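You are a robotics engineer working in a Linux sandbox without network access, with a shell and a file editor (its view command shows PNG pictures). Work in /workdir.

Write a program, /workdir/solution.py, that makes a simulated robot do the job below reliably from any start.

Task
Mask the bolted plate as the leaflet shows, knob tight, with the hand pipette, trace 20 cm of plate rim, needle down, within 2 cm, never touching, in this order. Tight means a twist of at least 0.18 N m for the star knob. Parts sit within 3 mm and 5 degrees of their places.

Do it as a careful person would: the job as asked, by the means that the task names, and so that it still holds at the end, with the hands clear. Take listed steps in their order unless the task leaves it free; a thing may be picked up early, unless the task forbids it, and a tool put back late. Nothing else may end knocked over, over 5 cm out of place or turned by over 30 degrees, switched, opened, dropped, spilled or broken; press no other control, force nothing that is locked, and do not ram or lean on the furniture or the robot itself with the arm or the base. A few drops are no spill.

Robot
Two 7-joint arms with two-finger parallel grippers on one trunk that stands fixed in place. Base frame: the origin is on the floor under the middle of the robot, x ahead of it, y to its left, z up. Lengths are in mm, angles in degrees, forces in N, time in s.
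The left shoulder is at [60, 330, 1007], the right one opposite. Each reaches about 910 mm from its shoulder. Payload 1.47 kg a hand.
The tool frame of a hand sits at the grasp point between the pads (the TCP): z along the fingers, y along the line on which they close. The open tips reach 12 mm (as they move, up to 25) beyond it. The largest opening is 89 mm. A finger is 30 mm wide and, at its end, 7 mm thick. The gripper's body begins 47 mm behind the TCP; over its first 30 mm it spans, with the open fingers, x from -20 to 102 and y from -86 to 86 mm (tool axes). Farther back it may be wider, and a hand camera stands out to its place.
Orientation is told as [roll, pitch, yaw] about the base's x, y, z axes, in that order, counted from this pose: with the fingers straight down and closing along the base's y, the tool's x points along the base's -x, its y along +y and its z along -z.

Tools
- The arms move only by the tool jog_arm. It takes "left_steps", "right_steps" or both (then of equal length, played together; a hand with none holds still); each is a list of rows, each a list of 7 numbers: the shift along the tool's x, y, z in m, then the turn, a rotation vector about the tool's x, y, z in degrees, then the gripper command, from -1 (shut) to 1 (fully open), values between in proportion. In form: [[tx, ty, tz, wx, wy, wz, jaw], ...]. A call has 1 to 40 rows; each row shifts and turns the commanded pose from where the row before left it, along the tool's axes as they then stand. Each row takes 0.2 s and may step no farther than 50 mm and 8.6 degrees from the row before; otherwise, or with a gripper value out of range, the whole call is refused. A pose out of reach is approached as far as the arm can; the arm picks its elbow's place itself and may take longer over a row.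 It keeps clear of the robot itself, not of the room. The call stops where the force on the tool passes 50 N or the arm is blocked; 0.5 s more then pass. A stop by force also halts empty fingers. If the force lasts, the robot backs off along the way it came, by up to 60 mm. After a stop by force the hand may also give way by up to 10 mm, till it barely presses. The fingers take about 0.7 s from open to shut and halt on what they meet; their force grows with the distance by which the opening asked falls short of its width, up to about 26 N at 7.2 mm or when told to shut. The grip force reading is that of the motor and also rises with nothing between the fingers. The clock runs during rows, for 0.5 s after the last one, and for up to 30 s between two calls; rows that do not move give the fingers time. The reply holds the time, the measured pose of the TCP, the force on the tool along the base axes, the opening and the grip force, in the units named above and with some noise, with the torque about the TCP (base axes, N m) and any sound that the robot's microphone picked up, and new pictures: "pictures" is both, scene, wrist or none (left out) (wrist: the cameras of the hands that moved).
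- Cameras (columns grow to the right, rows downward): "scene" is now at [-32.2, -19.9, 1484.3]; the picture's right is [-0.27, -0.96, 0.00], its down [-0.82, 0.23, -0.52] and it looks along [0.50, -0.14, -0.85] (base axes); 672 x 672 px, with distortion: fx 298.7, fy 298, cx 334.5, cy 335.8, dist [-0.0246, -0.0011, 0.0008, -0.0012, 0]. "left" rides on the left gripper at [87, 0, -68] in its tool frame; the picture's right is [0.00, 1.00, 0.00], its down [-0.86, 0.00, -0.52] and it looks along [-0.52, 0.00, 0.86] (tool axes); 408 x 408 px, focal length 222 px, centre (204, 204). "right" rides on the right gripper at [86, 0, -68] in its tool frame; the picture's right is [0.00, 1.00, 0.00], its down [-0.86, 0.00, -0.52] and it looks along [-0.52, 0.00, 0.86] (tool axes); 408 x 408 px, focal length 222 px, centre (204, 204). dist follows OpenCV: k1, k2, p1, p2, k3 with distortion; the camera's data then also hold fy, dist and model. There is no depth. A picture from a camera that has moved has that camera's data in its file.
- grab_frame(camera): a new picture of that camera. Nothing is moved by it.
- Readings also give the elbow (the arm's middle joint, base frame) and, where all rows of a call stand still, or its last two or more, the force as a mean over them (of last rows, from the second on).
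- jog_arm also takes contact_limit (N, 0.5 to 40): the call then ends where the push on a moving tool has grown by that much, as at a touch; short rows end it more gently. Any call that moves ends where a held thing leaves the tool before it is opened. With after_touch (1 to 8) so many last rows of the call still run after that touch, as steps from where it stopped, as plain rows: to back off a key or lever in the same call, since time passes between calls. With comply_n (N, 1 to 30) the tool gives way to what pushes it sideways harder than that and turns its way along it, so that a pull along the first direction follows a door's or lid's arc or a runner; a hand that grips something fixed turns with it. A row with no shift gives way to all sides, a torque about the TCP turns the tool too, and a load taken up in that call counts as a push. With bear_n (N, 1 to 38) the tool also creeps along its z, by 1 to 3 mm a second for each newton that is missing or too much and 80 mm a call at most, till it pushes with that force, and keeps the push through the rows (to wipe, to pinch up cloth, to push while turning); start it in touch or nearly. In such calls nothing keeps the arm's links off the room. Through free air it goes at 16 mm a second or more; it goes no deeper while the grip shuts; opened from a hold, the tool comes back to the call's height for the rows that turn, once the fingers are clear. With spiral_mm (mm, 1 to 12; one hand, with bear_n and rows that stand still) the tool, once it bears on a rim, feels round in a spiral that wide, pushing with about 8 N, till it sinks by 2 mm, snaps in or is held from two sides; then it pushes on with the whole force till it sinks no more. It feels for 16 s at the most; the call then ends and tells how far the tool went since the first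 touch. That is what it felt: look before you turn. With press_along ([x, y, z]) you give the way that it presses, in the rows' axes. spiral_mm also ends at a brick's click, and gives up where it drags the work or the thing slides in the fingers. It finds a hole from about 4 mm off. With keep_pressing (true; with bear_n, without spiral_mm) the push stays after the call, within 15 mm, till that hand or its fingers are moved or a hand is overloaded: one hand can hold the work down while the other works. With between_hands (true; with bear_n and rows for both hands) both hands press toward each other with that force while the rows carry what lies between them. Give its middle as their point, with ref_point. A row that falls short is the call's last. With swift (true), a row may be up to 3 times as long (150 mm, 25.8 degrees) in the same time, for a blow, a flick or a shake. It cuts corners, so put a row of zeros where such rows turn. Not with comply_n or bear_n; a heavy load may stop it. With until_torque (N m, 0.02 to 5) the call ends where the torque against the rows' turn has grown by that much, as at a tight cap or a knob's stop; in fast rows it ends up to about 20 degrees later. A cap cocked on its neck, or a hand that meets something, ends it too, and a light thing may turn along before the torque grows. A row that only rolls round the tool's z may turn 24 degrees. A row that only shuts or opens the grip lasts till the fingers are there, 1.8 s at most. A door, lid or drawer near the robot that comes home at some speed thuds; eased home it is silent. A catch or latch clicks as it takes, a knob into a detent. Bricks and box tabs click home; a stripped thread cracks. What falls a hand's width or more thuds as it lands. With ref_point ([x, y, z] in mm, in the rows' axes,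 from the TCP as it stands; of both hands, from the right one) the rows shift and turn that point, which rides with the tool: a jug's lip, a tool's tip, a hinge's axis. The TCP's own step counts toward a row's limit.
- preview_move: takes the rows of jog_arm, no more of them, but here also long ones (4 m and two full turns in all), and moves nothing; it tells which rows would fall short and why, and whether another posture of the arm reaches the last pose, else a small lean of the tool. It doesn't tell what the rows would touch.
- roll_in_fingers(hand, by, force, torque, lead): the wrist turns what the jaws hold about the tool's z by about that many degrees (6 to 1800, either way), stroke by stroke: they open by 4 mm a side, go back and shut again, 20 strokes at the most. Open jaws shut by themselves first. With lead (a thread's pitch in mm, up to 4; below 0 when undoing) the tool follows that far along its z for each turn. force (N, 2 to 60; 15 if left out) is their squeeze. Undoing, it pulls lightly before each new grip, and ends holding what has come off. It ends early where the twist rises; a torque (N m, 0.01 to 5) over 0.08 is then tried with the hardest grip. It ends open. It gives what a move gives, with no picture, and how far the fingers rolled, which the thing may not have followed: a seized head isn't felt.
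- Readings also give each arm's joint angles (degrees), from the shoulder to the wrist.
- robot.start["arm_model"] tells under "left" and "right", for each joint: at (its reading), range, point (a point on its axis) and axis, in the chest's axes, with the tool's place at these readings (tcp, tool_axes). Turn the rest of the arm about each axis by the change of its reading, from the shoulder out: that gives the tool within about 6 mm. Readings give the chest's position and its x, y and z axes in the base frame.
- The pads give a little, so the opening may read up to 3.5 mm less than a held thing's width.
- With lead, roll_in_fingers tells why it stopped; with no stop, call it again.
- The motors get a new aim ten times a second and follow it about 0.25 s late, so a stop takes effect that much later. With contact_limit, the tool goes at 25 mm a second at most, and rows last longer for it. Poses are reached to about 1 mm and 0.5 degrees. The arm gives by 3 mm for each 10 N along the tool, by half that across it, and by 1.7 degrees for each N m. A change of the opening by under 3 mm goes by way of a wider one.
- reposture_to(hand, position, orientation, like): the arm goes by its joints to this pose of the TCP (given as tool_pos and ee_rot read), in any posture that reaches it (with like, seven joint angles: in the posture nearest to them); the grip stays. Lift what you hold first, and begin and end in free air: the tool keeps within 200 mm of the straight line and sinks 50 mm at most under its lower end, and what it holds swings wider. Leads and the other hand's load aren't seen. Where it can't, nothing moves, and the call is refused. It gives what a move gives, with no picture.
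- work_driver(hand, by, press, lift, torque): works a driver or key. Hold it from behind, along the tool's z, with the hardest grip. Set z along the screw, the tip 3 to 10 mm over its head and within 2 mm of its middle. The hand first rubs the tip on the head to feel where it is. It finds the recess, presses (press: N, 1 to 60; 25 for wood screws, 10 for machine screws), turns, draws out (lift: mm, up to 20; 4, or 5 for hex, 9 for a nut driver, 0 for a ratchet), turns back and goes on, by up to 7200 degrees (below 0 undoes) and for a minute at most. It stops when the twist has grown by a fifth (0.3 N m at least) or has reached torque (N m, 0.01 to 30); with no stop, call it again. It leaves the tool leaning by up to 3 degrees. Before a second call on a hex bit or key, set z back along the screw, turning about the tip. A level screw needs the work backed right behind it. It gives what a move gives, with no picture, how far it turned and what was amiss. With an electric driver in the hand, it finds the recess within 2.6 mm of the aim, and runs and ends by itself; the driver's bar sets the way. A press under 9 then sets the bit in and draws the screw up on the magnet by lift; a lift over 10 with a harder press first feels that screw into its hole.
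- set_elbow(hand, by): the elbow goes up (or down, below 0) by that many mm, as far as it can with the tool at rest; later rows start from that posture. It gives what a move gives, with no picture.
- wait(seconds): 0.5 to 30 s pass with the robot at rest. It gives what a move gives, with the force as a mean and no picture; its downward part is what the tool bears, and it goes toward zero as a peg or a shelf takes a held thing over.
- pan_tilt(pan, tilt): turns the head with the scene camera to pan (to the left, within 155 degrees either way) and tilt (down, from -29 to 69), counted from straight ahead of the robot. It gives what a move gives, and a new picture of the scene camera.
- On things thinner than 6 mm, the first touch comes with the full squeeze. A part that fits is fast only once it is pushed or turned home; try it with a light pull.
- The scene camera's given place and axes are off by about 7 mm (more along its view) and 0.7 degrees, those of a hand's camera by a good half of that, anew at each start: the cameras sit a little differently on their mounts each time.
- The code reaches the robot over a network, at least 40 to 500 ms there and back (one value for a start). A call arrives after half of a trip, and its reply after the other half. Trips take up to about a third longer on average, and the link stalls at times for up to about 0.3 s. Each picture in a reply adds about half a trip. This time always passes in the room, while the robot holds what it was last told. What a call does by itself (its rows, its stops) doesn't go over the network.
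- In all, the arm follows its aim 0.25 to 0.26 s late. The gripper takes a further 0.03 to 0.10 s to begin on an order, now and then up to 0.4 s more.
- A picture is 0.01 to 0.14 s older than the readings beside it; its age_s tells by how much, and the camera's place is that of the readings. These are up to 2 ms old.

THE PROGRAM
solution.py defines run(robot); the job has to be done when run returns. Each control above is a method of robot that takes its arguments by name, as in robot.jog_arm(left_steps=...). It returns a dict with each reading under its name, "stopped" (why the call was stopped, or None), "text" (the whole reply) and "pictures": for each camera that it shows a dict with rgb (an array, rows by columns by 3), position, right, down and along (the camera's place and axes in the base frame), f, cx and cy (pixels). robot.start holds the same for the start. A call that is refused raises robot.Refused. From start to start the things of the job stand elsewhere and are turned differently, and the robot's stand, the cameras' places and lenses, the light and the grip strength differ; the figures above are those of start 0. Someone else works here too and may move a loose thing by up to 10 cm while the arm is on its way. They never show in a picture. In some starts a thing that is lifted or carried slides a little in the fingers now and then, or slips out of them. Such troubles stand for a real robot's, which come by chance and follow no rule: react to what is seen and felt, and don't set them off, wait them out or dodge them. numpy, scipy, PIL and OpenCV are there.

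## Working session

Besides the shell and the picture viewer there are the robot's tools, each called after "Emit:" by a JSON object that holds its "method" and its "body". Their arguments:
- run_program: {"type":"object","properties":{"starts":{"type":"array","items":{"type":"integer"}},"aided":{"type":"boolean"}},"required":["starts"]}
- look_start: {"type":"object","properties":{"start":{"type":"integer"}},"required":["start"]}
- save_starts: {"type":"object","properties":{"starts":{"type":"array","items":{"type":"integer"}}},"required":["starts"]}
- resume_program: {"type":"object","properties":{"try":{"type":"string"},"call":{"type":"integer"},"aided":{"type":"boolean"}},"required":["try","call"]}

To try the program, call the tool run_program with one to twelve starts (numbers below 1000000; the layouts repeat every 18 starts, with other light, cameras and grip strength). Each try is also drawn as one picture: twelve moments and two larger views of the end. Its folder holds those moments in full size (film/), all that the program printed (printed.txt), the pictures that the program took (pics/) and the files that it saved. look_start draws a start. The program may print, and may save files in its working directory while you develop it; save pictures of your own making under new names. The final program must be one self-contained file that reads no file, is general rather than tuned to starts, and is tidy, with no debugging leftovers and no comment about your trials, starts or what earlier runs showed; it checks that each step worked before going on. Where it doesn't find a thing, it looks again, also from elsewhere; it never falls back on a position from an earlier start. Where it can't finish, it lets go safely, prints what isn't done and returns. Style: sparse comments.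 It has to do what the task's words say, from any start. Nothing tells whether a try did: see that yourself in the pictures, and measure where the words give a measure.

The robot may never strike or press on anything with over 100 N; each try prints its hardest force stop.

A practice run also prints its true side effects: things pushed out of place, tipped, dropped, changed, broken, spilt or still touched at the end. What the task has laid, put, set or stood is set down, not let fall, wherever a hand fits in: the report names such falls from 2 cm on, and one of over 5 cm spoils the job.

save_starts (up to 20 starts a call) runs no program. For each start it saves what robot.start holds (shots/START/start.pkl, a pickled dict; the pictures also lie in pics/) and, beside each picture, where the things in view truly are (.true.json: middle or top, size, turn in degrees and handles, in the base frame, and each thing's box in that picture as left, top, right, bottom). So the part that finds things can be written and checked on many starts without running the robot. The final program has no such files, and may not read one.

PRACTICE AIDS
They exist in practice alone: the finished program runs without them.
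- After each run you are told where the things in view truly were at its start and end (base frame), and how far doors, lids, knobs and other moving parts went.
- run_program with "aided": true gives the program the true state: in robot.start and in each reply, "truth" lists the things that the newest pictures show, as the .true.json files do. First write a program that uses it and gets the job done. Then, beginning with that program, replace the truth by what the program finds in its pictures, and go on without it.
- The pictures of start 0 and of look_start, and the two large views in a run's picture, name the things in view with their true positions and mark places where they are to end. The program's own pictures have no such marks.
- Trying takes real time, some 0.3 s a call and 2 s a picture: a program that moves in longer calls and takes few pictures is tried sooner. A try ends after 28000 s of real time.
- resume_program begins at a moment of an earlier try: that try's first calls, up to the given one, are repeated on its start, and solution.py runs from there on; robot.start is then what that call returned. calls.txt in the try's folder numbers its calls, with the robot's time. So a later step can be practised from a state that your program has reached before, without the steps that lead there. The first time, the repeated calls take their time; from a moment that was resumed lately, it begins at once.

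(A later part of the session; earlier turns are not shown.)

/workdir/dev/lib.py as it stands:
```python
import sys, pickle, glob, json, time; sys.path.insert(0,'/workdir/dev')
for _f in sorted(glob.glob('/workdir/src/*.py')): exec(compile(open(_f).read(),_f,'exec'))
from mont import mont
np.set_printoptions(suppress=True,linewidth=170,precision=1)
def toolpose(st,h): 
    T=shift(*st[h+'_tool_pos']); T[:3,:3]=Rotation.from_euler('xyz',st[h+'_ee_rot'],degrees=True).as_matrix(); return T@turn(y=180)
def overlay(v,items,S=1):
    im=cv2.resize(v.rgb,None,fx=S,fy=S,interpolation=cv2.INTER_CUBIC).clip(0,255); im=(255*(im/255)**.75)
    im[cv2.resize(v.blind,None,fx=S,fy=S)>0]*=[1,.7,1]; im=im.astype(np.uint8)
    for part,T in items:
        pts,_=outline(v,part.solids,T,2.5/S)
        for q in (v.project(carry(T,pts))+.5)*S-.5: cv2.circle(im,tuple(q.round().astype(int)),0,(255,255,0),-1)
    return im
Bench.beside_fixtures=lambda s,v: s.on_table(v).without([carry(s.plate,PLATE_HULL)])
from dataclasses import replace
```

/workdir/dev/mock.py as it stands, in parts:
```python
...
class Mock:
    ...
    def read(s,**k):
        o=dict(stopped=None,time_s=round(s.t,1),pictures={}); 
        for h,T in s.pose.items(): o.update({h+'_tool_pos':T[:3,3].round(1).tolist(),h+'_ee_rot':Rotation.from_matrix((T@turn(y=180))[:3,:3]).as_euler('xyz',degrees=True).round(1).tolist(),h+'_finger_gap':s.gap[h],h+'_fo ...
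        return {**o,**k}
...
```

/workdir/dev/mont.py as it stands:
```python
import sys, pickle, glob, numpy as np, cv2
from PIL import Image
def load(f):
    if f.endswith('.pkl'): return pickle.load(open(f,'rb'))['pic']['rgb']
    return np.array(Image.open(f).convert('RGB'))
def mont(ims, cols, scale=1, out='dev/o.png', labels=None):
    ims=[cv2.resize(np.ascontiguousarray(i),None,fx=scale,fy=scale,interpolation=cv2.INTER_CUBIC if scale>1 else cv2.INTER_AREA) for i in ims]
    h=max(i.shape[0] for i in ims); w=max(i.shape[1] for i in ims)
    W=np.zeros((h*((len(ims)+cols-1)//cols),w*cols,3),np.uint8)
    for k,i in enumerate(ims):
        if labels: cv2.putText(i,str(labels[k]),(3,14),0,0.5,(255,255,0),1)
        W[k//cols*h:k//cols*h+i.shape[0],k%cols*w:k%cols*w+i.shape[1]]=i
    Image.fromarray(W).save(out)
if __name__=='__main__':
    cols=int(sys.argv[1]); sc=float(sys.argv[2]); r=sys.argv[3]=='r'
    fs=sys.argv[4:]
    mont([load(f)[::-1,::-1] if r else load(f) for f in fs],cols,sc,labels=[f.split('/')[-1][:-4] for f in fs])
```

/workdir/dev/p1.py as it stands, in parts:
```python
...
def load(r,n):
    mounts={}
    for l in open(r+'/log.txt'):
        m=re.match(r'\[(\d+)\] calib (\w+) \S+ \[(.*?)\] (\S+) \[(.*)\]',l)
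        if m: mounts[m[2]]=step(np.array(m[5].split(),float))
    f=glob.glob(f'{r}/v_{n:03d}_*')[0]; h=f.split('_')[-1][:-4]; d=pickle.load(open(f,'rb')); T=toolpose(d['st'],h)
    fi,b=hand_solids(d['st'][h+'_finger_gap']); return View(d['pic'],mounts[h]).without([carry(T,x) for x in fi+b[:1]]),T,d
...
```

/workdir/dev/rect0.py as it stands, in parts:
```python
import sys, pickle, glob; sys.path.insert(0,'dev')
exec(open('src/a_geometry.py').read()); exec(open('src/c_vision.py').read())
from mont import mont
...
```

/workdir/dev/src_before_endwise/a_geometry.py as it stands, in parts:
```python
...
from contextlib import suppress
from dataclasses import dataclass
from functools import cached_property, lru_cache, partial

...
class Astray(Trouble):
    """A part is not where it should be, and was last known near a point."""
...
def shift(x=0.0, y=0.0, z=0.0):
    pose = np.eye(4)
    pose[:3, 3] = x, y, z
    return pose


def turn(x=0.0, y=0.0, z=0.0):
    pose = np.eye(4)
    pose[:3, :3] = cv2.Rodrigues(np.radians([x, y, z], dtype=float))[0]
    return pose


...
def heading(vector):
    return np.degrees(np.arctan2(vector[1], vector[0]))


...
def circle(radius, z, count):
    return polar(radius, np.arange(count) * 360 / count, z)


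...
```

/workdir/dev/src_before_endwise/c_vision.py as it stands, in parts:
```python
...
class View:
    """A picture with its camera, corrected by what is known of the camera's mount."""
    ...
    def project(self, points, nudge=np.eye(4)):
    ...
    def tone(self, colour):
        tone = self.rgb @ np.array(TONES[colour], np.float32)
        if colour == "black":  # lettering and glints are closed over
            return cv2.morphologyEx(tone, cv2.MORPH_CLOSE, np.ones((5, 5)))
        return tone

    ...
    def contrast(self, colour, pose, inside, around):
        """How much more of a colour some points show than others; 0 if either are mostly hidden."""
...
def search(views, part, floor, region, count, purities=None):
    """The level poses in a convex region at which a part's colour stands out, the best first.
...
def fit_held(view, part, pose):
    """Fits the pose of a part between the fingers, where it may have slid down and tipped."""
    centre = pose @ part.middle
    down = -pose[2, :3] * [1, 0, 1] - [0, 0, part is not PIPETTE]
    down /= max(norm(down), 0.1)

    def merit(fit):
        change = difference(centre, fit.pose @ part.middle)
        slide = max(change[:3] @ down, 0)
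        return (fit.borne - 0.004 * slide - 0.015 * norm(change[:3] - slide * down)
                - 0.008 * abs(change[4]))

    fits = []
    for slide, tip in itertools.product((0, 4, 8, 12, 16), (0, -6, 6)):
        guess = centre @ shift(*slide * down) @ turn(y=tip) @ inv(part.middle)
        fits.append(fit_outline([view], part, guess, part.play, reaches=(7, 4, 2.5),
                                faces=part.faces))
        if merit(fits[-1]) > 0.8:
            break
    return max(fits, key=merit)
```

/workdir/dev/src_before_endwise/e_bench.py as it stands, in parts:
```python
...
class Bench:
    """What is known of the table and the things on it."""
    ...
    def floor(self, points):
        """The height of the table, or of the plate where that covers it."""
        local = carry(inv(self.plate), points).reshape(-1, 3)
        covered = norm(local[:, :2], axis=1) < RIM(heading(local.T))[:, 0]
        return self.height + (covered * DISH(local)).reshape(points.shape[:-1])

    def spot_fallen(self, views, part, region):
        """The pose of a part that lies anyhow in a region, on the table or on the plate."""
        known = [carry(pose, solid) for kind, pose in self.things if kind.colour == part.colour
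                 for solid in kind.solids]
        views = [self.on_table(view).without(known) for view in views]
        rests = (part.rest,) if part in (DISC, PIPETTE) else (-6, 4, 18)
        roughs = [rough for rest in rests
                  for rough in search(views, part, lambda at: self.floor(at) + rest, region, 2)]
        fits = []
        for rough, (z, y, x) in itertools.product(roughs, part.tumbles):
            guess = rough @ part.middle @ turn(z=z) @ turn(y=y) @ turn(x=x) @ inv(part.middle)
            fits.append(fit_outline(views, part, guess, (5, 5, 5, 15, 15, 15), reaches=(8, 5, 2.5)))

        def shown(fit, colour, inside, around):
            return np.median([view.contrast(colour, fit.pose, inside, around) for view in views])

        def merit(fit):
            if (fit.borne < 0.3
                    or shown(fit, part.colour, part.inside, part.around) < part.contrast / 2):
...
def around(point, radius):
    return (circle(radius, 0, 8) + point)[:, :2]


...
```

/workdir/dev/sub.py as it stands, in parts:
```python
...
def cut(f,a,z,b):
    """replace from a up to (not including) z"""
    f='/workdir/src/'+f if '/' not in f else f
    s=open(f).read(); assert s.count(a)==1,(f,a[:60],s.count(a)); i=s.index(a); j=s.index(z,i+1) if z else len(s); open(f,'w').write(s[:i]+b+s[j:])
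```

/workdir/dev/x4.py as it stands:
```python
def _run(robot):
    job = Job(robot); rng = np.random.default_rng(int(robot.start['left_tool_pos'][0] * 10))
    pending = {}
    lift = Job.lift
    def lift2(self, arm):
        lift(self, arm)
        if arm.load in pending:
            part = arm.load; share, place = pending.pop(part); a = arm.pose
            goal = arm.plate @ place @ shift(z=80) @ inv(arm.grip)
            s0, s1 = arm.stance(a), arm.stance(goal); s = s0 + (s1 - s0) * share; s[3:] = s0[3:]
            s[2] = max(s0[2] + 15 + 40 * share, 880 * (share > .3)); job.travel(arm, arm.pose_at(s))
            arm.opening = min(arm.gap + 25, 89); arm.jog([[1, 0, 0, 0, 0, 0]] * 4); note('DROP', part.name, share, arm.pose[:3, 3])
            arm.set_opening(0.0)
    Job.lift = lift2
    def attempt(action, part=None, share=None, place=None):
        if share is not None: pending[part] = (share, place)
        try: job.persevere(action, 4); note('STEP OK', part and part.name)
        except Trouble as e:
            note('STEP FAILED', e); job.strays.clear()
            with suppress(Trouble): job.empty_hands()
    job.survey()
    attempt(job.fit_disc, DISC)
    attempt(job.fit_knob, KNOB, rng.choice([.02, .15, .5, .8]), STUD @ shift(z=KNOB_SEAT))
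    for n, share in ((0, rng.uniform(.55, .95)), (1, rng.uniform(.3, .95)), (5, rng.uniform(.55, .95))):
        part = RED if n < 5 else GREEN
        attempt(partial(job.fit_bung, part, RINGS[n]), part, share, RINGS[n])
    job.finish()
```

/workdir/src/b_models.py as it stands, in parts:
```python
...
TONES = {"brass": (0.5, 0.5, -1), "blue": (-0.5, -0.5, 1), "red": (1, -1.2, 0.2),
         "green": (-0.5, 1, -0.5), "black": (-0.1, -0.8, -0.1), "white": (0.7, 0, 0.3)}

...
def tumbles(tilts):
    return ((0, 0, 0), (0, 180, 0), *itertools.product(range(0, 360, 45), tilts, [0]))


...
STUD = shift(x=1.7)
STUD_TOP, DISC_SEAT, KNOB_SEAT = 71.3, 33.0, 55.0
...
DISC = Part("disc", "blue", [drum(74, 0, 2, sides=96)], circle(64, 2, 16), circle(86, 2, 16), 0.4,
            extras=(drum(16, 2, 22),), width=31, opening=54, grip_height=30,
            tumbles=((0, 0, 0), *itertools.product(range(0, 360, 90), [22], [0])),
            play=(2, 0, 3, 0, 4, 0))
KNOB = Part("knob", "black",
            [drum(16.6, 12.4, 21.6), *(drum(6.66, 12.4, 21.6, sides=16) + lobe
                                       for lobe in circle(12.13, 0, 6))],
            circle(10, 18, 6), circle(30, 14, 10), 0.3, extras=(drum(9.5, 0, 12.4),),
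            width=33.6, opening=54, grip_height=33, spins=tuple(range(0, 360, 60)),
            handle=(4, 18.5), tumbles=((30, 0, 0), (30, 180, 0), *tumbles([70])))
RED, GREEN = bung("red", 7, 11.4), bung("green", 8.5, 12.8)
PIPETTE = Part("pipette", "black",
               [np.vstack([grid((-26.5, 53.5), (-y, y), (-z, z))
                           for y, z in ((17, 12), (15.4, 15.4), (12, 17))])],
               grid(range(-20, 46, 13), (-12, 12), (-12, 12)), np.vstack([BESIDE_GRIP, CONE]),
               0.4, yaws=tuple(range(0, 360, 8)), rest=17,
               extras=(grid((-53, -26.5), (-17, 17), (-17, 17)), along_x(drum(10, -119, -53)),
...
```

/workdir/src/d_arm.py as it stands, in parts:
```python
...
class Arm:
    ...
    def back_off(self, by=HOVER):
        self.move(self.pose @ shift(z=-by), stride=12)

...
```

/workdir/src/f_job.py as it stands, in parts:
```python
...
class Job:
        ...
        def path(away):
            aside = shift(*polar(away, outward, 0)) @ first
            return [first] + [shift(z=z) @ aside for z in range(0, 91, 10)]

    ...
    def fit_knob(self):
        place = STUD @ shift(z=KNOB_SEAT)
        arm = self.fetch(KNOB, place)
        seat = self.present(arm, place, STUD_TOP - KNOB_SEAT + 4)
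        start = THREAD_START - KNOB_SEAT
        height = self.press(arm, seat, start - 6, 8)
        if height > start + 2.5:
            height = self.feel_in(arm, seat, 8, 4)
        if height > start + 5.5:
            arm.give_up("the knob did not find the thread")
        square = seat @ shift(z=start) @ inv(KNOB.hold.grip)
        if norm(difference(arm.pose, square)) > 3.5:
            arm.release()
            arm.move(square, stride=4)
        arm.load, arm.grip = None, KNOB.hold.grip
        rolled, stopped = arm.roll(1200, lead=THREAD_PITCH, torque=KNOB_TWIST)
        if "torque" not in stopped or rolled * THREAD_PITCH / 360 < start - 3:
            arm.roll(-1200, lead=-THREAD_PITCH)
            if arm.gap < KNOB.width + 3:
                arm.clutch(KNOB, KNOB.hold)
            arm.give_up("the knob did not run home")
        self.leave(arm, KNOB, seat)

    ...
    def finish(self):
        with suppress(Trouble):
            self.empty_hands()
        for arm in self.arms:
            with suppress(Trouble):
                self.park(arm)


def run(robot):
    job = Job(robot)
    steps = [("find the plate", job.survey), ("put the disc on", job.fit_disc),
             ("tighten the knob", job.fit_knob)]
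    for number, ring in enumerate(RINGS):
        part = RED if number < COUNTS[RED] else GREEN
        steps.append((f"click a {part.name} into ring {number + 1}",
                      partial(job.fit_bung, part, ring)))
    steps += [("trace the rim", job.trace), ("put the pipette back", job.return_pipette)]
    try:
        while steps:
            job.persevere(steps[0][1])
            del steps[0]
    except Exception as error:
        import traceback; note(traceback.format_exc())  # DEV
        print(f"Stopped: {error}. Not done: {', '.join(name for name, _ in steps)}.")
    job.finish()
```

```bash
cd /workdir && cat > dev/k2.py <<'EOF'
exec(open('/workdir/dev/lib.py').read())
from dataclasses import replace
cases=pickle.load(open('/tmp/knobs.pkl','rb'))
def setup(c):
    B=Bench(); B.plate,B.leaflet,B.top=c['B']; B.fitted=[(DISC,B.plate@STUD@shift(z=DISC_SEAT))]
    vs=[]
    for p,m,b in c['views']:
        v=View(p,m); v.blind=b; vs.append(v)
    return B,vs
def tilt(T): return np.degrees(np.arccos(np.clip(T[2,2],-1,1)))
if __name__=='__main__':
    from multiprocessing import Pool
    def one(i):
        c=cases[i]; B,vs=setup(c); t0=time.time()
        ctr=np.array(c['t']['centre'])
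        T=B.spot_fallen(vs,KNOB,around(ctr+[3,-2,0],30 if c['close'] else 100))
        m=max([x for x,_ in B.dev[0]],default=0)
        if T is None: return f"{i} {c['r'][-12:]} close{c['close']} tilt {c['t']['tilt']} NONE {m:.2f}"
        return f"{i} {c['r'][-12:]} close{c['close']} tilt {c['t']['tilt']} fit {tilt(T):.0f} merit {m:.2f} d {(T@KNOB.middle)[:3,3]-ctr} {time.time()-t0:.1f}s"
    with Pool(2) as P:
        for l in P.imap(one,[i for i,c in enumerate(cases) if c['close'] or len(sys.argv)>1]): print(l,flush=True)
EOF
python3 -c "
import pickle; c=pickle.load(open('/tmp/knobs.pkl','rb')); print(c[0]['t'])"; OMP_NUM_THREADS=1 python3 dev/k2.py
```

```text
{'name': 'star knob', 'centre': [394.0, -666.0, 752.0], 'size': [33.0, 39.0, 23.0], 'yaw': -98.0, 'tilt': 0, 'foot_top_z': [740.0, 763.0]}
2 /015_start22 close1 tilt 0 fit 0 merit 0.97 d [-0.7  0.5 -1.7] 14.5s
4 /015_start23 close1 tilt 180 fit 179 merit 0.90 d [0.7 0.2 1.4] 14.8s
6 /015_start23 close1 tilt 180 fit 178 merit 0.99 d [0.1 0.5 0.5] 19.7s
8 /015_start32 close1 tilt 180 fit 176 merit 1.03 d [ 1.3 -0.2  1.9] 15.1s
10 /018_start23 close1 tilt 0 fit 1 merit 0.95 d [ 0.7  0.5 -1.8] 13.7s
12 /018_start41 close1 tilt 52 fit 57 merit 0.78 d [ 1.8  1.6 -1.3] 15.5s
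14 /018_start42 close1 tilt 49 fit 134 merit 0.82 d [-1.3 -7.4  8. ] 22.2s
16 /018_start42 close1 tilt 49 fit 134 merit 0.82 d [-1.4 -7.5  8. ] 23.0s
18 /018_start43 close1 tilt 90 fit 78 merit 0.72 d [ 1.6  1.2 -1.9] 16.0s
21 /018_start44 close1 tilt 90 fit 81 merit 0.87 d [ 0.1  0.3 -2.1] 24.4s
23 021_start301 close1 tilt 0 fit 1 merit 0.98 d [-0.1  0.1 -2.1] 21.8s
25 021_start302 close1 tilt 48 fit 39 merit 0.80 d [ 0.8  1.2 -1.9] 23.2s
27 021_start302 close1 tilt 48 fit 40 merit 0.79 d [ 0.7  1.1 -1.7] 22.9s
29 021_start303 close1 tilt 180 fit 159 merit 0.72 d [-0.1  1.4 -1.2] 16.3s
31 021_start303 close1 tilt 180 fit 168 merit 0.78 d [-1.   1.1  0.4] 9.1s
33 021_start303 close1 tilt 180 fit 178 merit 1.00 d [-0.   0.3  1.2] 8.7s
35 021_start304 close1 tilt 180 fit 178 merit 1.01 d [-0.3 -0.3  1.8] 8.1s
37 021_start304 close1 tilt 180 fit 175 merit 1.01 d [-0.3 -0.4  2. ] 16.6s
39 021_start304 close1 tilt 180 fit 178 merit 0.98 d [-0.9 -0.5  1.8] 15.8s
41 021_start304 close1 tilt 180 fit 176 merit 0.98 d [-0.8  0.2  1.8] 18.1s
43 021_start305 close1 tilt 180 fit 2 merit 0.82 d [  0.6   0.5 -11.4] 26.6s
45 021_start306 close1 tilt 90 fit 81 merit 0.75 d [-0.3 -1.3 -1.8] 28.8s
47 021_start306 close1 tilt 90 fit 80 merit 0.75 d [ 0.1 -1.3 -1.4] 27.0s
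49 022_start311 close1 tilt 90 fit 78 merit 0.77 d [-0.5  1.3 -0.9] 18.2s
51 022_start311 close1 tilt 90 fit 76 merit 0.68 d [ 0.3  2.1 -0.9] 17.0s
53 022_start311 close1 tilt 90 fit 75 merit 0.69 d [ 0.5  2.2 -0.5] 16.7s
55 022_start312 close1 tilt 52 fit 49 merit 0.88 d [-0.5  1.4 -1.4] 15.6s
57 022_start313 close1 tilt 53 fit 11 merit 0.61 d [-2.3  1.  -3.6] 24.2s
59 022_start313 close1 tilt 180 fit 178 merit 1.03 d [ 0.2 -0.8  1.1] 23.1s
62 022_start314 close1 tilt 173 NONE 0.49
64 022_start315 close1 tilt 52 fit 58 merit 0.59 d [-0.3 -0.9  0.9] 23.8s
66 022_start315 close1 tilt 52 fit 49 merit 0.84 d [ 0.3 -1.7 -0.9] 22.6s
68 022_start316 close1 tilt 171 fit 159 merit 0.78 d [-0.6 -0.9 -1.2] 22.5s
70 022_start316 close1 tilt 171 fit 168 merit 0.61 d [ 0.8 -3.2 -3.6] 23.1s
```

```bash
cd /workdir && cat > dev/k3.py <<'EOF'
exec(open('/workdir/dev/k2.py').read().split("if __name__")[0])
mode=sys.argv[1]
TONES["dim"]=(0,0,-1)
_tone=View.tone
def tone(self,colour):
    t=self.rgb@np.array(TONES[colour],np.float32)
    return cv2.morphologyEx(t,cv2.MORPH_CLOSE,np.ones((5,5))) if colour in('black','dim') else t
View.tone=tone
KNOB.tumbles=((30,0,0),(30,180,0),*tumbles([52,90]))
W=replace(KNOB,colour='dim',solids=[*KNOB.solids,*KNOB.extras])
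_fo=fit_outline
if 'w' in mode:
    def fit_outline(views,part,*a,**k): return _fo(views,W if part is KNOB else part,*a,**k)
from multiprocessing import Pool
def one(i):
    c=cases[i]; B,vs=setup(c); t0=time.time()
    ctr=np.array(c['t']['centre'])
    T=B.spot_fallen(vs,KNOB,around(ctr+[3,-2,0],30 if c['close'] else 100))
    m=max([x for x,_ in B.dev[0]],default=0)
    if T is None: return f"{i} {c['r'][-12:]} close{c['close']} tilt {c['t']['tilt']} NONE {m:.2f}"
    return f"{i} {c['r'][-12:]} close{c['close']} tilt {c['t']['tilt']} fit {tilt(T):.0f} merit {m:.2f} d {(T@KNOB.middle)[:3,3]-ctr} {time.time()-t0:.1f}s"
with Pool(2) as P:
    for l in P.imap(one,[2,4,12,14,18,21,25,29,31,43,45,49,51,53,55,57,62,64,66,68,70]): print(l,flush=True)
EOF
OMP_NUM_THREADS=1 python3 dev/k3.py w
```

```text
2 /015_start22 close1 tilt 0 fit 1 merit 0.96 d [-0.7  0.6 -1.8] 26.8s
4 /015_start23 close1 tilt 180 fit 179 merit 0.90 d [0.7 0.1 1.4] 26.5s
12 /018_start41 close1 tilt 52 fit 48 merit 0.97 d [ 1.8  0.5 -2.2] 27.8s
14 /018_start42 close1 tilt 49 fit 45 merit 0.74 d [-0.3  1.5 -0.7] 40.6s
18 /018_start43 close1 tilt 90 fit 93 merit 0.81 d [ 0.4  0.1 -1.1] 29.2s
21 /018_start44 close1 tilt 90 fit 92 merit 0.93 d [-0.  -0.1 -0.3] 41.0s
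25 021_start302 close1 tilt 48 fit 45 merit 1.03 d [ 0.8  0.6 -0.8] 38.8s
29 021_start303 close1 tilt 180 fit 175 merit 1.00 d [-0.2 -0.5  1. ] 28.2s
31 021_start303 close1 tilt 180 fit 178 merit 0.95 d [-0.   0.7  1.1] 14.5s
43 021_start305 close1 tilt 180 fit 179 merit 1.05 d [0.5 0.6 0.9] 40.3s
45 021_start306 close1 tilt 90 fit 93 merit 0.79 d [-1.1 -0.1 -0.9] 42.6s
49 022_start311 close1 tilt 90 fit 91 merit 0.93 d [ 0.  -0.2 -0.5] 28.0s
51 022_start311 close1 tilt 90 fit 90 merit 0.95 d [ 0.2 -0.4 -0.5] 28.0s
53 022_start311 close1 tilt 90 fit 90 merit 0.95 d [ 0.  -0.  -0.4] 26.9s
55 022_start312 close1 tilt 52 fit 49 merit 0.84 d [-0.5  1.3 -1.4] 26.0s
57 022_start313 close1 tilt 53 fit 49 merit 0.72 d [-0.2 -0.6 -0.5] 40.5s
62 022_start314 close1 tilt 173 NONE 0.52
64 022_start315 close1 tilt 52 fit 52 merit 0.85 d [-0.2 -1.  -0.3] 38.4s
66 022_start315 close1 tilt 52 fit 51 merit 0.86 d [ 0.2 -1.5 -0.2] 37.5s
68 022_start316 close1 tilt 171 fit 177 merit 0.88 d [ 0.7 -1.   1.2] 37.4s
70 022_start316 close1 tilt 171 fit 172 merit 0.67 d [ 0.5 -2.8 -0.8] 37.4s
```

```bash
cd /workdir && cat dev/sub.py && python3 - <<'EOF'
import sys; sys.path.insert(0,'dev')
import re
def sub(f,a,b):
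    s=open(f).read(); assert s.count(a)==1,(f,a,s.count(a)); open(f,'w').write(s.replace(a,b))
sub('src/a_geometry.py','from dataclasses import dataclass\n','from dataclasses import dataclass, replace\n')
sub('src/b_models.py','''"green": (-0.5, 1, -0.5), "black": (-0.1, -0.8, -0.1), "white": (0.7, 0, 0.3)}''',
'''"green": (-0.5, 1, -0.5), "black": (-0.1, -0.8, -0.1), "white": (0.7, 0, 0.3),
         "black or brass": (0, 0, -1)}''')
sub('src/b_models.py','''*tumbles([70])))
''','''*tumbles([52, 90])))
WHOLE_KNOB = replace(KNOB, colour="black or brass", solids=[*KNOB.solids, *KNOB.extras])
''')
sub('src/c_vision.py','''if colour == "black":  # lettering''','''if "black" in colour:  # lettering''')
sub('src/e_bench.py','''        fits = []
        for rough, (z, y, x) in itertools.product(roughs, part.tumbles):
            guess = rough @ part.middle @ turn(z=z) @ turn(y=y) @ turn(x=x) @ inv(part.middle)
            fits.append(fit_outline(views, part, guess, (5, 5, 5, 15, 15, 15), reaches=(8, 5, 2.5)))
''','''        shape = WHOLE_KNOB if part is KNOB else part
        fits = []
        for rough, (z, y, x) in itertools.product(roughs, part.tumbles):
            pose = rough @ part.middle @ turn(z=z) @ turn(y=y) @ turn(x=x) @ inv(part.middle)
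            fits.append(fit_outline(views, shape, pose, (5, 5, 5, 15, 15, 15), reaches=(8, 5, 2.5)))
''')
EOF
cat > dev/k4.py <<'EOF'
exec(open('/workdir/dev/k2.py').read().split("if __name__")[0])
ims=[]
for i in map(int,sys.argv[1:]):
    c=cases[i]; B,vs=setup(c); ctr=np.array(c['t']['centre'])
    T=B.spot_fallen(vs,KNOB,around(ctr+[3,-2,0],30))
    best=max(B.dev[0],key=lambda e:e[0]); print(c['t'],best[0],best[1].borne,tilt(best[1].pose))
    for v in B.dev[1]:
        q=(v.project(ctr)*2).round().astype(int); im=np.pad(overlay(v,[(WHOLE_KNOB,best[1].pose)],2),((150,150),(150,150),(0,0)))[q[1]:q[1]+300,q[0]:q[0]+300]
        ims.append(im)
mont(ims,3,1)
EOF
OMP_NUM_THREADS=1 python3 dev/k4.py 62 70
```

```text
def sub(f,a,b):
    f='/workdir/src/'+f if '/' not in f else f
    s=open(f).read(); assert s.count(a)==1,(f,a[:60],s.count(a)); open(f,'w').write(s.replace(a,b))
def cut(f,a,z,b):
    """replace from a up to (not including) z"""
    f='/workdir/src/'+f if '/' not in f else f
    s=open(f).read(); assert s.count(a)==1,(f,a[:60],s.count(a)); i=s.index(a); j=s.index(z,i+1) if z else len(s); open(f,'w').write(s[:i]+b+s[j:])
{'name': 'star knob', 'centre': [364.0, -239.0, 783.0], 'size': [33.0, 39.0, 23.0], 'yaw': -36.0, 'tilt': 173, 'foot_top_z': [769.0, 797.0]} 0.5153490034549055 0.3161779254007589 91.58332581198428
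{'name': 'star knob', 'centre': [445.0, -235.0, 784.0], 'size': [33.0, 39.0, 23.0], 'yaw': 63.0, 'tilt': 171, 'foot_top_z': [769.0, 799.0]} 0.668046985946771 0.4977780693103518 172.32265978365015
```

View /workdir/dev/o.png

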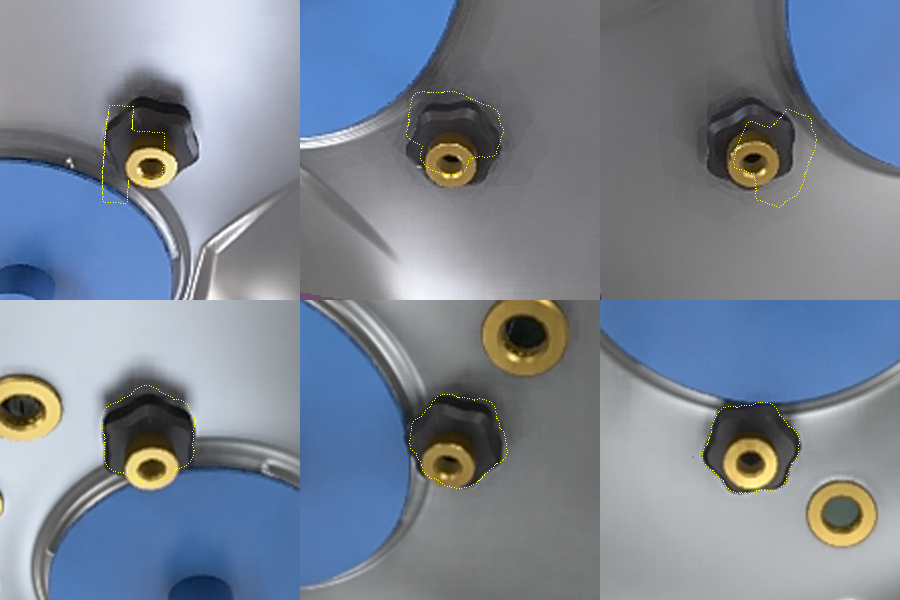

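```bash
cd /workdir && cat > dev/k5.py <<'EOF'
exec(open('/workdir/dev/k2.py').read().split("if __name__")[0])
ims=[]
for i in map(int,sys.argv[1:]):
    c=cases[i]; B,vs=setup(c); ctr=np.array(c['t']['centre'])
    T=B.spot_fallen(vs,KNOB,around(ctr+[3,-2,0],30))
    print(ctr,B.floor(ctr),[ (r@KNOB.middle)[:3,3]-ctr for r in B.dev[2]], [round(heading(r[:,0])) for r in B.dev[2]])
    for m,f in sorted(B.dev[0],key=lambda e:-e[1].borne)[:5]: print(round(m,2),round(f.borne,2),round(tilt(f.pose)),(f.pose@KNOB.middle)[:3,3]-ctr)
    for shape in KNOB,WHOLE_KNOB:
      for z in (0,15,30,45):
        f=fit_outline(B.dev[1],shape,shift(*ctr)@turn(z=z)@turn(y=180)@inv(KNOB.middle),(5,5,5,15,15,15),reaches=(8,5,2.5))
        print(shape.colour,z,round(f.borne,2),round(tilt(f.pose)),(f.pose@KNOB.middle)[:3,3]-ctr,[round(v.contrast('black',f.pose,KNOB.inside,KNOB.around),2) for v in B.dev[1]],[round(v.contrast('brass',f.pose,circle(6,0,8),KNOB.inside),2) for v in B.dev[1]])
EOF
OMP_NUM_THREADS=1 python3 dev/k5.py 62 70
```

```text
[ 364. -239.  783.] 771.3304477588031 [array([12. ,  7. , -8.4]), array([12. ,  1. ,  2.3])] [0, 0]
0.43 0.4 34 [ 7.7 -0.7  0.6]
0.35 0.36 62 [ 4.5  1.  -2.2]
0.36 0.36 47 [ 9.9  6.  -5.1]
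0.27 0.36 108 [ 9.7 -1.   1.9]
-0.32 0.35 87 [  6.9   5.3 -13.7]
black 0 0.78 174 [-0.1 -0.2  0.7] [np.float32(0.79), np.float32(0.6), np.float32(0.46)] [np.float32(0.51), np.float32(0.71), np.float32(0.62)]
black 15 0.63 175 [-0.2 -0.3  0.8] [np.float32(0.85), np.float32(0.54), np.float32(0.42)] [np.float32(0.54), np.float32(0.74), np.float32(0.55)]
black 30 0.53 169 [-0.2  0.1  0. ] [np.float32(0.71), np.float32(0.62), np.float32(0.44)] [np.float32(0.5), np.float32(0.8), np.float32(0.68)]
black 45 0.79 172 [-0.  -0.1  0.6] [np.float32(0.91), np.float32(0.66), np.float32(0.49)] [np.float32(0.6), np.float32(0.75), np.float32(0.63)]
black or brass 0 0.83 175 [-0.1 -0.3  0.7] [np.float32(0.84), np.float32(0.6), np.float32(0.45)] [np.float32(0.52), np.float32(0.72), np.float32(0.59)]
black or brass 15 0.63 179 [-0.1 -0.8  0.4] [np.float32(0.91), np.float32(0.53), np.float32(0.43)] [np.float32(0.57), np.float32(0.7), np.float32(0.55)]
black or brass 30 0.53 179 [-0.2 -1.1  0.2] [np.float32(0.97), np.float32(0.6), np.float32(0.47)] [np.float32(0.47), np.float32(0.78), np.float32(0.63)]
black or brass 45 0.83 175 [-0.2 -0.3  0.8] [np.float32(1.0), np.float32(0.63), np.float32(0.49)] [np.float32(0.52), np.float32(0.76), np.float32(0.63)]
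[ 445. -235.  784.] 769.8225837760787 [array([ 6. , -2. , -8.8]), array([ 3., -8.,  2.]), array([18. ,  4. , 15.4])] [0, 0, 0]
0.65 0.76 8 [  1.4  -1.7 -11.3]
0.45 0.62 21 [  0.8  -2.9 -10.8]
0.43 0.61 25 [  0.3  -3.  -10.5]
0.67 0.5 172 [ 0.5 -2.8 -0.8]
0.29 0.49 24 [  2.6  -2.4 -11. ]
black 0 0.35 171 [ 1.4 -0.4 -1.6] [np.float32(0.9), np.float32(0.64), np.float32(0.81)] [np.float32(0.65), np.float32(0.59), np.float32(0.54)]
black 15 0.68 170 [ 0.4 -0.   0.9] [np.float32(0.92), np.float32(0.66), np.float32(0.81)] [np.float32(0.49), np.float32(0.77), np.float32(0.4)]
black 30 0.74 171 [ 0.4 -0.1  1. ] [np.float32(0.92), np.float32(0.66), np.float32(0.83)] [np.float32(0.47), np.float32(0.76), np.float32(0.36)]
black 45 0.73 170 [0.5 0.  0.8] [np.float32(0.92), np.float32(0.66), np.float32(0.82)] [np.float32(0.44), np.float32(0.8), np.float32(0.41)]
black or brass 0 0.4 168 [ 0.4 -2.5 -0.8] [np.float32(1.03), np.float32(0.64), np.float32(0.79)] [np.float32(0.78), np.float32(0.4), np.float32(0.45)]
black or brass 15 0.63 175 [ 0.5 -1.   1.2] [np.float32(0.97), np.float32(0.65), np.float32(0.81)] [np.float32(0.59), np.float32(0.8), np.float32(0.44)]
black or brass 30 0.74 176 [ 0.7 -0.7  1.1] [np.float32(0.93), np.float32(0.66), np.float32(0.82)] [np.float32(0.47), np.float32(0.83), np.float32(0.42)]
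black or brass 45 0.73 176 [ 0.8 -0.7  1.1] [np.float32(0.92), np.float32(0.65), np.float32(0.8)] [np.float32(0.46), np.float32(0.82), np.float32(0.38)]
```

```bash
cd /workdir && python3 - <<'EOF'
import sys; sys.path.insert(0,'dev')
from sub import *
cut('e_bench.py','        rests = (part.rest,)','        for rough, (z, y, x)','''        rests = (part.rest,) if part in (DISC, PIPETTE) else (-6, 4, 18)
        shape = WHOLE_KNOB if part is KNOB else part
        roughs = [rough for rest in rests for kind in {part, shape}
                  for rough in search(views, kind, lambda at: self.floor(at) + rest, region, 2)]
        fits = []
''')
EOF
cat > dev/k6.py <<'EOF'
exec(open('/workdir/dev/k2.py').read().split("if __name__")[0])
from multiprocessing import Pool
def one(i):
    c=cases[i]; B,vs=setup(c); t0=time.time()
    ctr=np.array(c['t']['centre'])
    T=B.spot_fallen(vs,KNOB,around(ctr+[3,-2,0],30 if c['close'] else 200))
    m=max([x for x,_ in B.dev[0]],default=0)
    if T is None: return f"{i} {c['r'][-12:]} close{c['close']} tilt {c['t']['tilt']} NONE {m:.2f}"
    return f"{i} {c['r'][-12:]} close{c['close']} tilt {c['t']['tilt']} fit {tilt(T):.0f} merit {m:.2f} d {(T@KNOB.middle)[:3,3]-ctr} {len(B.dev[2])} {time.time()-t0:.1f}s"
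with Pool(2) as P:
    for l in P.imap(one,map(int,sys.argv[1:])): print(l,flush=True)
EOF
OMP_NUM_THREADS=1 python3 dev/k6.py 62 70 57 14 61 60 69 67 13 56 42 1
```

```text
62 022_start314 close1 tilt 173 fit 178 merit 0.69 d [-0.  -1.8 -0.8] 6 83.1s
70 022_start316 close1 tilt 171 fit 174 merit 0.93 d [ 0.9 -0.4  1. ] 7 95.0s
57 022_start313 close1 tilt 53 fit 49 merit 0.81 d [-0.2 -0.8 -0.4] 6 90.8s
14 /018_start42 close1 tilt 49 fit 45 merit 0.74 d [-0.3  1.5 -0.7] 6 83.6s
61 022_start314 close0 tilt 173 fit 177 merit 1.00 d [ 0.  -0.4  0.4] 10 125.4s
60 022_start314 close0 tilt 173 fit 174 merit 1.02 d [ 0.5 -0.4  0.2] 12 137.5s
69 022_start316 close0 tilt 171 fit 174 merit 1.00 d [ 0.4 -1.   0.7] 12 143.1s
67 022_start316 close0 tilt 171 fit 177 merit 1.03 d [ 0.7 -1.   1. ] 12 146.5s
Still running in the background as job /tmp/bash_jobs.1000/2a824bacc07a (pid 8579).
```

```bash
cd /workdir && cat /tmp/bash_jobs.1000/2a824bacc07a/stdout; grep -h -E "AGAIN|STEP|DROP|fallen|roll" runs/022_start31[34]/log.txt | cut -c1-200
```

```text
62 022_start314 close1 tilt 173 fit 178 merit 0.69 d [-0.  -1.8 -0.8] 6 83.1s
70 022_start316 close1 tilt 171 fit 174 merit 0.93 d [ 0.9 -0.4  1. ] 7 95.0s
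57 022_start313 close1 tilt 53 fit 49 merit 0.81 d [-0.2 -0.8 -0.4] 6 90.8s
14 /018_start42 close1 tilt 49 fit 45 merit 0.74 d [-0.3  1.5 -0.7] 6 83.6s
61 022_start314 close0 tilt 173 fit 177 merit 1.00 d [ 0.  -0.4  0.4] 10 125.4s
60 022_start314 close0 tilt 173 fit 174 merit 1.02 d [ 0.5 -0.4  0.2] 12 137.5s
69 022_start316 close0 tilt 171 fit 174 merit 1.00 d [ 0.4 -1.   0.7] 12 143.1s
67 022_start316 close0 tilt 171 fit 177 merit 1.03 d [ 0.7 -1.   1. ] 12 146.5s
13 /018_start42 close0 tilt 49 fit 50 merit 0.87 d [-0.4  1.5 -0.2] 12 149.4s
56 022_start313 close0 tilt 53 fit 50 merit 0.84 d [-0.4 -1.1 -0.4] 12 156.4s
42 021_start305 close0 tilt 180 fit 174 merit 1.09 d [0.8 1.2 0.8] 12 145.2s
1 /015_start22 close0 tilt 0 fit 1 merit 0.98 d [-1.2  0.1 -2.4] 11 134.1s
[15] STEP OK disc
[19] DROP knob 0.8 [ 468.1 -220.7  880.2]
[19] AGAIN the knob slipped out of the fingers
[25] fallen knob [ 468.1 -220.7  770.2] [ 427.3 -184.   776.7   -2.6   19.    98.1]
roll_in_fingers r 0 {'by': 1200, 'lead': 1.25, 'torque': 0.3} t 364.4 [415.0, -150.8, 836.1] [0.2, 0.0, -119.6] F [0.6, 0.1, 0.9] gap 0.1 q [-13, -2, 40, 142, 1, 39, -35]  the jaws are shut, and hold 
[27]   roll 0.0 the jaws are shut, and hold nothing [ 415.  -150.8  836.1] 0.1
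roll_in_fingers r 0 {'by': -1200, 'lead': -1.25} t 366.7 [415.0, -150.8, 836.1] [0.2, 0.0, -119.5] F [-0.4, 0.4, 0.7] gap 0.1 q [-13, -2, 40, 142, 1, 39, -35]  the jaws are shut, and hold nothing
[27]   roll 0.0 the jaws are shut, and hold nothing [ 415.  -150.8  836.1] 0.1
[27] AGAIN the knob did not run home
[34] AGAIN the knob was not found
[40] fallen knob [ 413.4 -150.7  769.7] [ 467.4 -124.8  800.7   -2.6    0.5 -100. ]
roll_in_fingers l 0 {'by': 1200, 'lead': 1.25, 'torque': 0.3} t 748.5 [415.0, -150.3, 830.8] [0.4, -0.2, -60.9] F [-0.2, -0.1, 0.7] gap 50.9 q [14, 46, 52, 93, -41, 62, -163]  
[49]   roll 1080.0 None [ 415.  -150.3  830.8] 50.9
roll_in_fingers l 0 {'by': 1200, 'lead': 1.25, 'torque': 0.3} t 809.5 [415.1, -150.6, 828.1] [0.1, 0.8, -61.4] F [-0.9, -0.2, 0.0] gap 50.9 q [16, 46, 50, 92, -38, 62, -165]  
[49]   roll 1980.0 None [ 415.1 -150.6  828.1] 50.9
roll_in_fingers l 0 {'by': 1200, 'lead': 1.25, 'torque': 0.3} t 842.8 [414.9, -150.9, 828.4] [0.2, -0.7, 93.9] F [0.7, -0.3, -0.1] gap 50.9 q [36, 36, 22, 94, -16, 55, -23]  the twist at the wrist ros
[49]   roll 2164.0 the twist at the wrist rose to the torque asked for [ 414.9 -150.9  828.4] 50.9
[50] STEP OK knob
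[52] DROP red bung 0.8746612955428541 [478.4 -98.1 890. ]
[52] AGAIN the red bung slipped out of the fingers
[58] fallen red bung [478.4 -98.1 769.7] [483.5 -97.  783.3  90.5  42.4   2.1]
[67] STEP OK red bung
[69] DROP red bung 0.5354292559709011 [410.1  51.9 879.1]
[69] AGAIN the red bung slipped out of the fingers
[75] fallen red bung [410.3  51.7 810.3] [376.2 -60.5 782.4  -7.7  99.2  -9.5]
[84] STEP OK red bung
[86] DROP green bung 0.6562034836895554 [439.9   6.7 882. ]
[86] AGAIN the green bung slipped out of the fingers
[92] fallen green bung [439.8   6.6 793.3] [411.  -95.7 790.4  30.8  91.8 -25.1]
[101] STEP OK green bung
[15] STEP OK disc
[18] DROP knob 0.8 [ 411.7 -224.8  879.4]
[18] AGAIN the knob slipped out of the fingers
[21] fallen knob [ 411.7 -225.   769.4] False
[28] fallen knob [ 364.9 -240.6  793.2] [ 367.7 -238.5  774.8   49.6   78.7   36.6]
[28] AGAIN the knob could not be picked up again
[34] fallen knob [ 367.7 -238.5  771.1] False
[41] fallen knob [ 364.9 -240.5  793.5] False
[47] fallen knob [ 443.8 -150.5  769.4] False
[50] fallen knob [ 279.2 -484.4  739.4] False
[53] fallen knob [ 507.2 -498.2  739.4] False
[56] fallen knob [ 668.6 -404.9  739.4] False
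[59] fallen knob [278.7 183.2 739.4] False
[62] fallen knob [668.1 104.3 739.4] False
[65] fallen knob [506.7 197.3 739.4] False
[65] AGAIN the knob was not found again
[72] AGAIN the knob was not found
[72] STEP FAILED the knob was not found
[74] DROP red bung 0.7059093426987667 [456.  -33.1 881.7]
[74] AGAIN the red bung slipped out of the fingers
[80] fallen red bung [456.4 -32.6 778.5] [ 384.8 -111.2  789.3   79.9   55.2  -24. ]
[89] STEP OK red bung
[91] DROP red bung 0.38993635621187134 [402.9  90.2 881.1]
[91] AGAIN the red bung slipped out of the fingers
[97] fallen red bung [402.8  90.3 739.4] [413.7 142.4 752.3  62.2  74.4 -24.3]
[106] STEP OK red bung
[108] DROP green bung 0.8707667776272918 [472.3 -44.8 891.3]
[108] AGAIN the green bung slipped out of the fingers
[114] fallen green bung [472.2 -44.7 777.1] [ 430.2 -127.1  795.3   45.9   70.2  -54.4]
[123] STEP OK green bung
```

```bash
cd /workdir && python3 - <<'EOF'
import sys; sys.path.insert(0,'dev')
from sub import *
sub('f_job.py','''        if "torque" not in stopped or rolled''','''        if arm.gap < KNOB.width / 2:
            arm.back_off()
            raise Astray(KNOB, seat[:3, 3], "fell off the stud")
        if "torque" not in stopped or rolled''')
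s=open('dev/x4.py').read()
s=s.split("    for n, share in")[0]+"    job.finish()\n"
s=s.replace("[.02, .15, .5, .8]","[.15, .3, .5, .8]")
open('dev/x5.py','w').write(s)
EOF
bash dev/build.sh dev/x5.py; cat dev/wrap.py | head -80
```

```text
# ---- development wrapper ----
import pickle as _pickle, time as _time
np.set_printoptions(suppress=True, linewidth=200, precision=1)
_run = run
class _Proxy:
    def __init__(s, r): s.r = r; s.start = r.start; s.Refused = r.Refused; s.n = 0; s.st = dict(r.start); s.log = open('log.txt', 'w'); s.truth = None
    def __getattr__(s, name):
        def f(**k):
            o = getattr(s.r, name)(**k); s.st.update(o)
            if name == 'grab_frame':
                c = k['camera']; s.truth = o.get('truth')
                _pickle.dump(dict(pic=o['pictures'][c], truth=o.get('truth'), st={a: b for a, b in s.st.items() if a not in ('pictures', 'truth', 'text')}), open(f'v_{s.n:03d}_{c}.pkl', 'wb'))
                print('PIC', s.n, c, file=s.log); s.n += 1
            else:
                h = k.get('hand') or ('left' if 'left_steps' in k else 'right')
                rows = k.get(h + '_steps', [])
                print(name, h[0], len(rows), {a: b for a, b in k.items() if 'steps' not in a and a != 'hand'} or '', 't', s.st['time_s'], s.st[h + '_tool_pos'], s.st[h + '_ee_rot'], 'F', s.st[h + '_force'], 'gap', s.st[h + '_finger_gap'], 'q', [round(q) for q in s.st[h + '_joint angles']], o.get('heard') or '', o.get('stopped') or '', file=s.log)
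            s.log.flush()
            return o
        return f
def run(robot):
    global PROXY
    PROXY = _Proxy(robot); t = _time.process_time()
    try: _run(PROXY)
    except Trouble as e: print('TROUBLE', e)
    finally: print('cpu', round(_time.process_time() - t), 'sim', PROXY.st['time_s'], 'pics', PROXY.n)
def note(*a):
    print(f"[{PROXY.n}]", *a, file=PROXY.log); PROXY.log.flush()
def _true(part, near):
    t = [t for t in PROXY.truth or [] if part.name.split()[-1] in t['name']]
    return min(t, key=lambda t: norm(t['centre'] - near)) if t else None
_MID = dict(disc=[0, 0, 11], knob=[0, 0, 11.5], bung=[0, 0, 6], pipette=[-48.5, 0, 0])
def check(tag, part, pose, *a):
    c = carry(pose, _MID[part.name.split()[-1]]); t = _true(part, c)
    note(' ', tag, part.name, c, t and f"err {c - t['centre']}", *[round(x, 1) for x in a])
def held(arm, fit):
    m = _MID[arm.load.name.split()[-1]]; c = carry(arm.pose @ arm.grip, m); t = _true(arm.load, c)
    d = difference(arm.pose @ arm.grip, fit.pose)
    if arm.load is PIPETTE and t and t['tilt'] < 30:
        e = carry(arm.plate, rim(np.arange(0, 360, 0.25), 1.3)); tip = carry(fit.pose, NEEDLE_TIP); k = norm(e - tip, axis=1).argmin()
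        note('   needle', tip, 'to edge', tip - e[k], 'true foot', t['foot_top_z'][0])
    note('  gauge', d[[0, 2, 4]], round(fit.borne, 2), 'gap', arm.gap, t and f"true {(arm.pose @ arm.grip)[:3, :3].T @ (t['centre'] - c)} tilt {t['tilt']} vs {np.degrees(np.arccos(np.clip((arm.pose @ arm.grip)[2, 2 if arm.load is not PIPETTE else 0], -1, 1))):.1f}")
```

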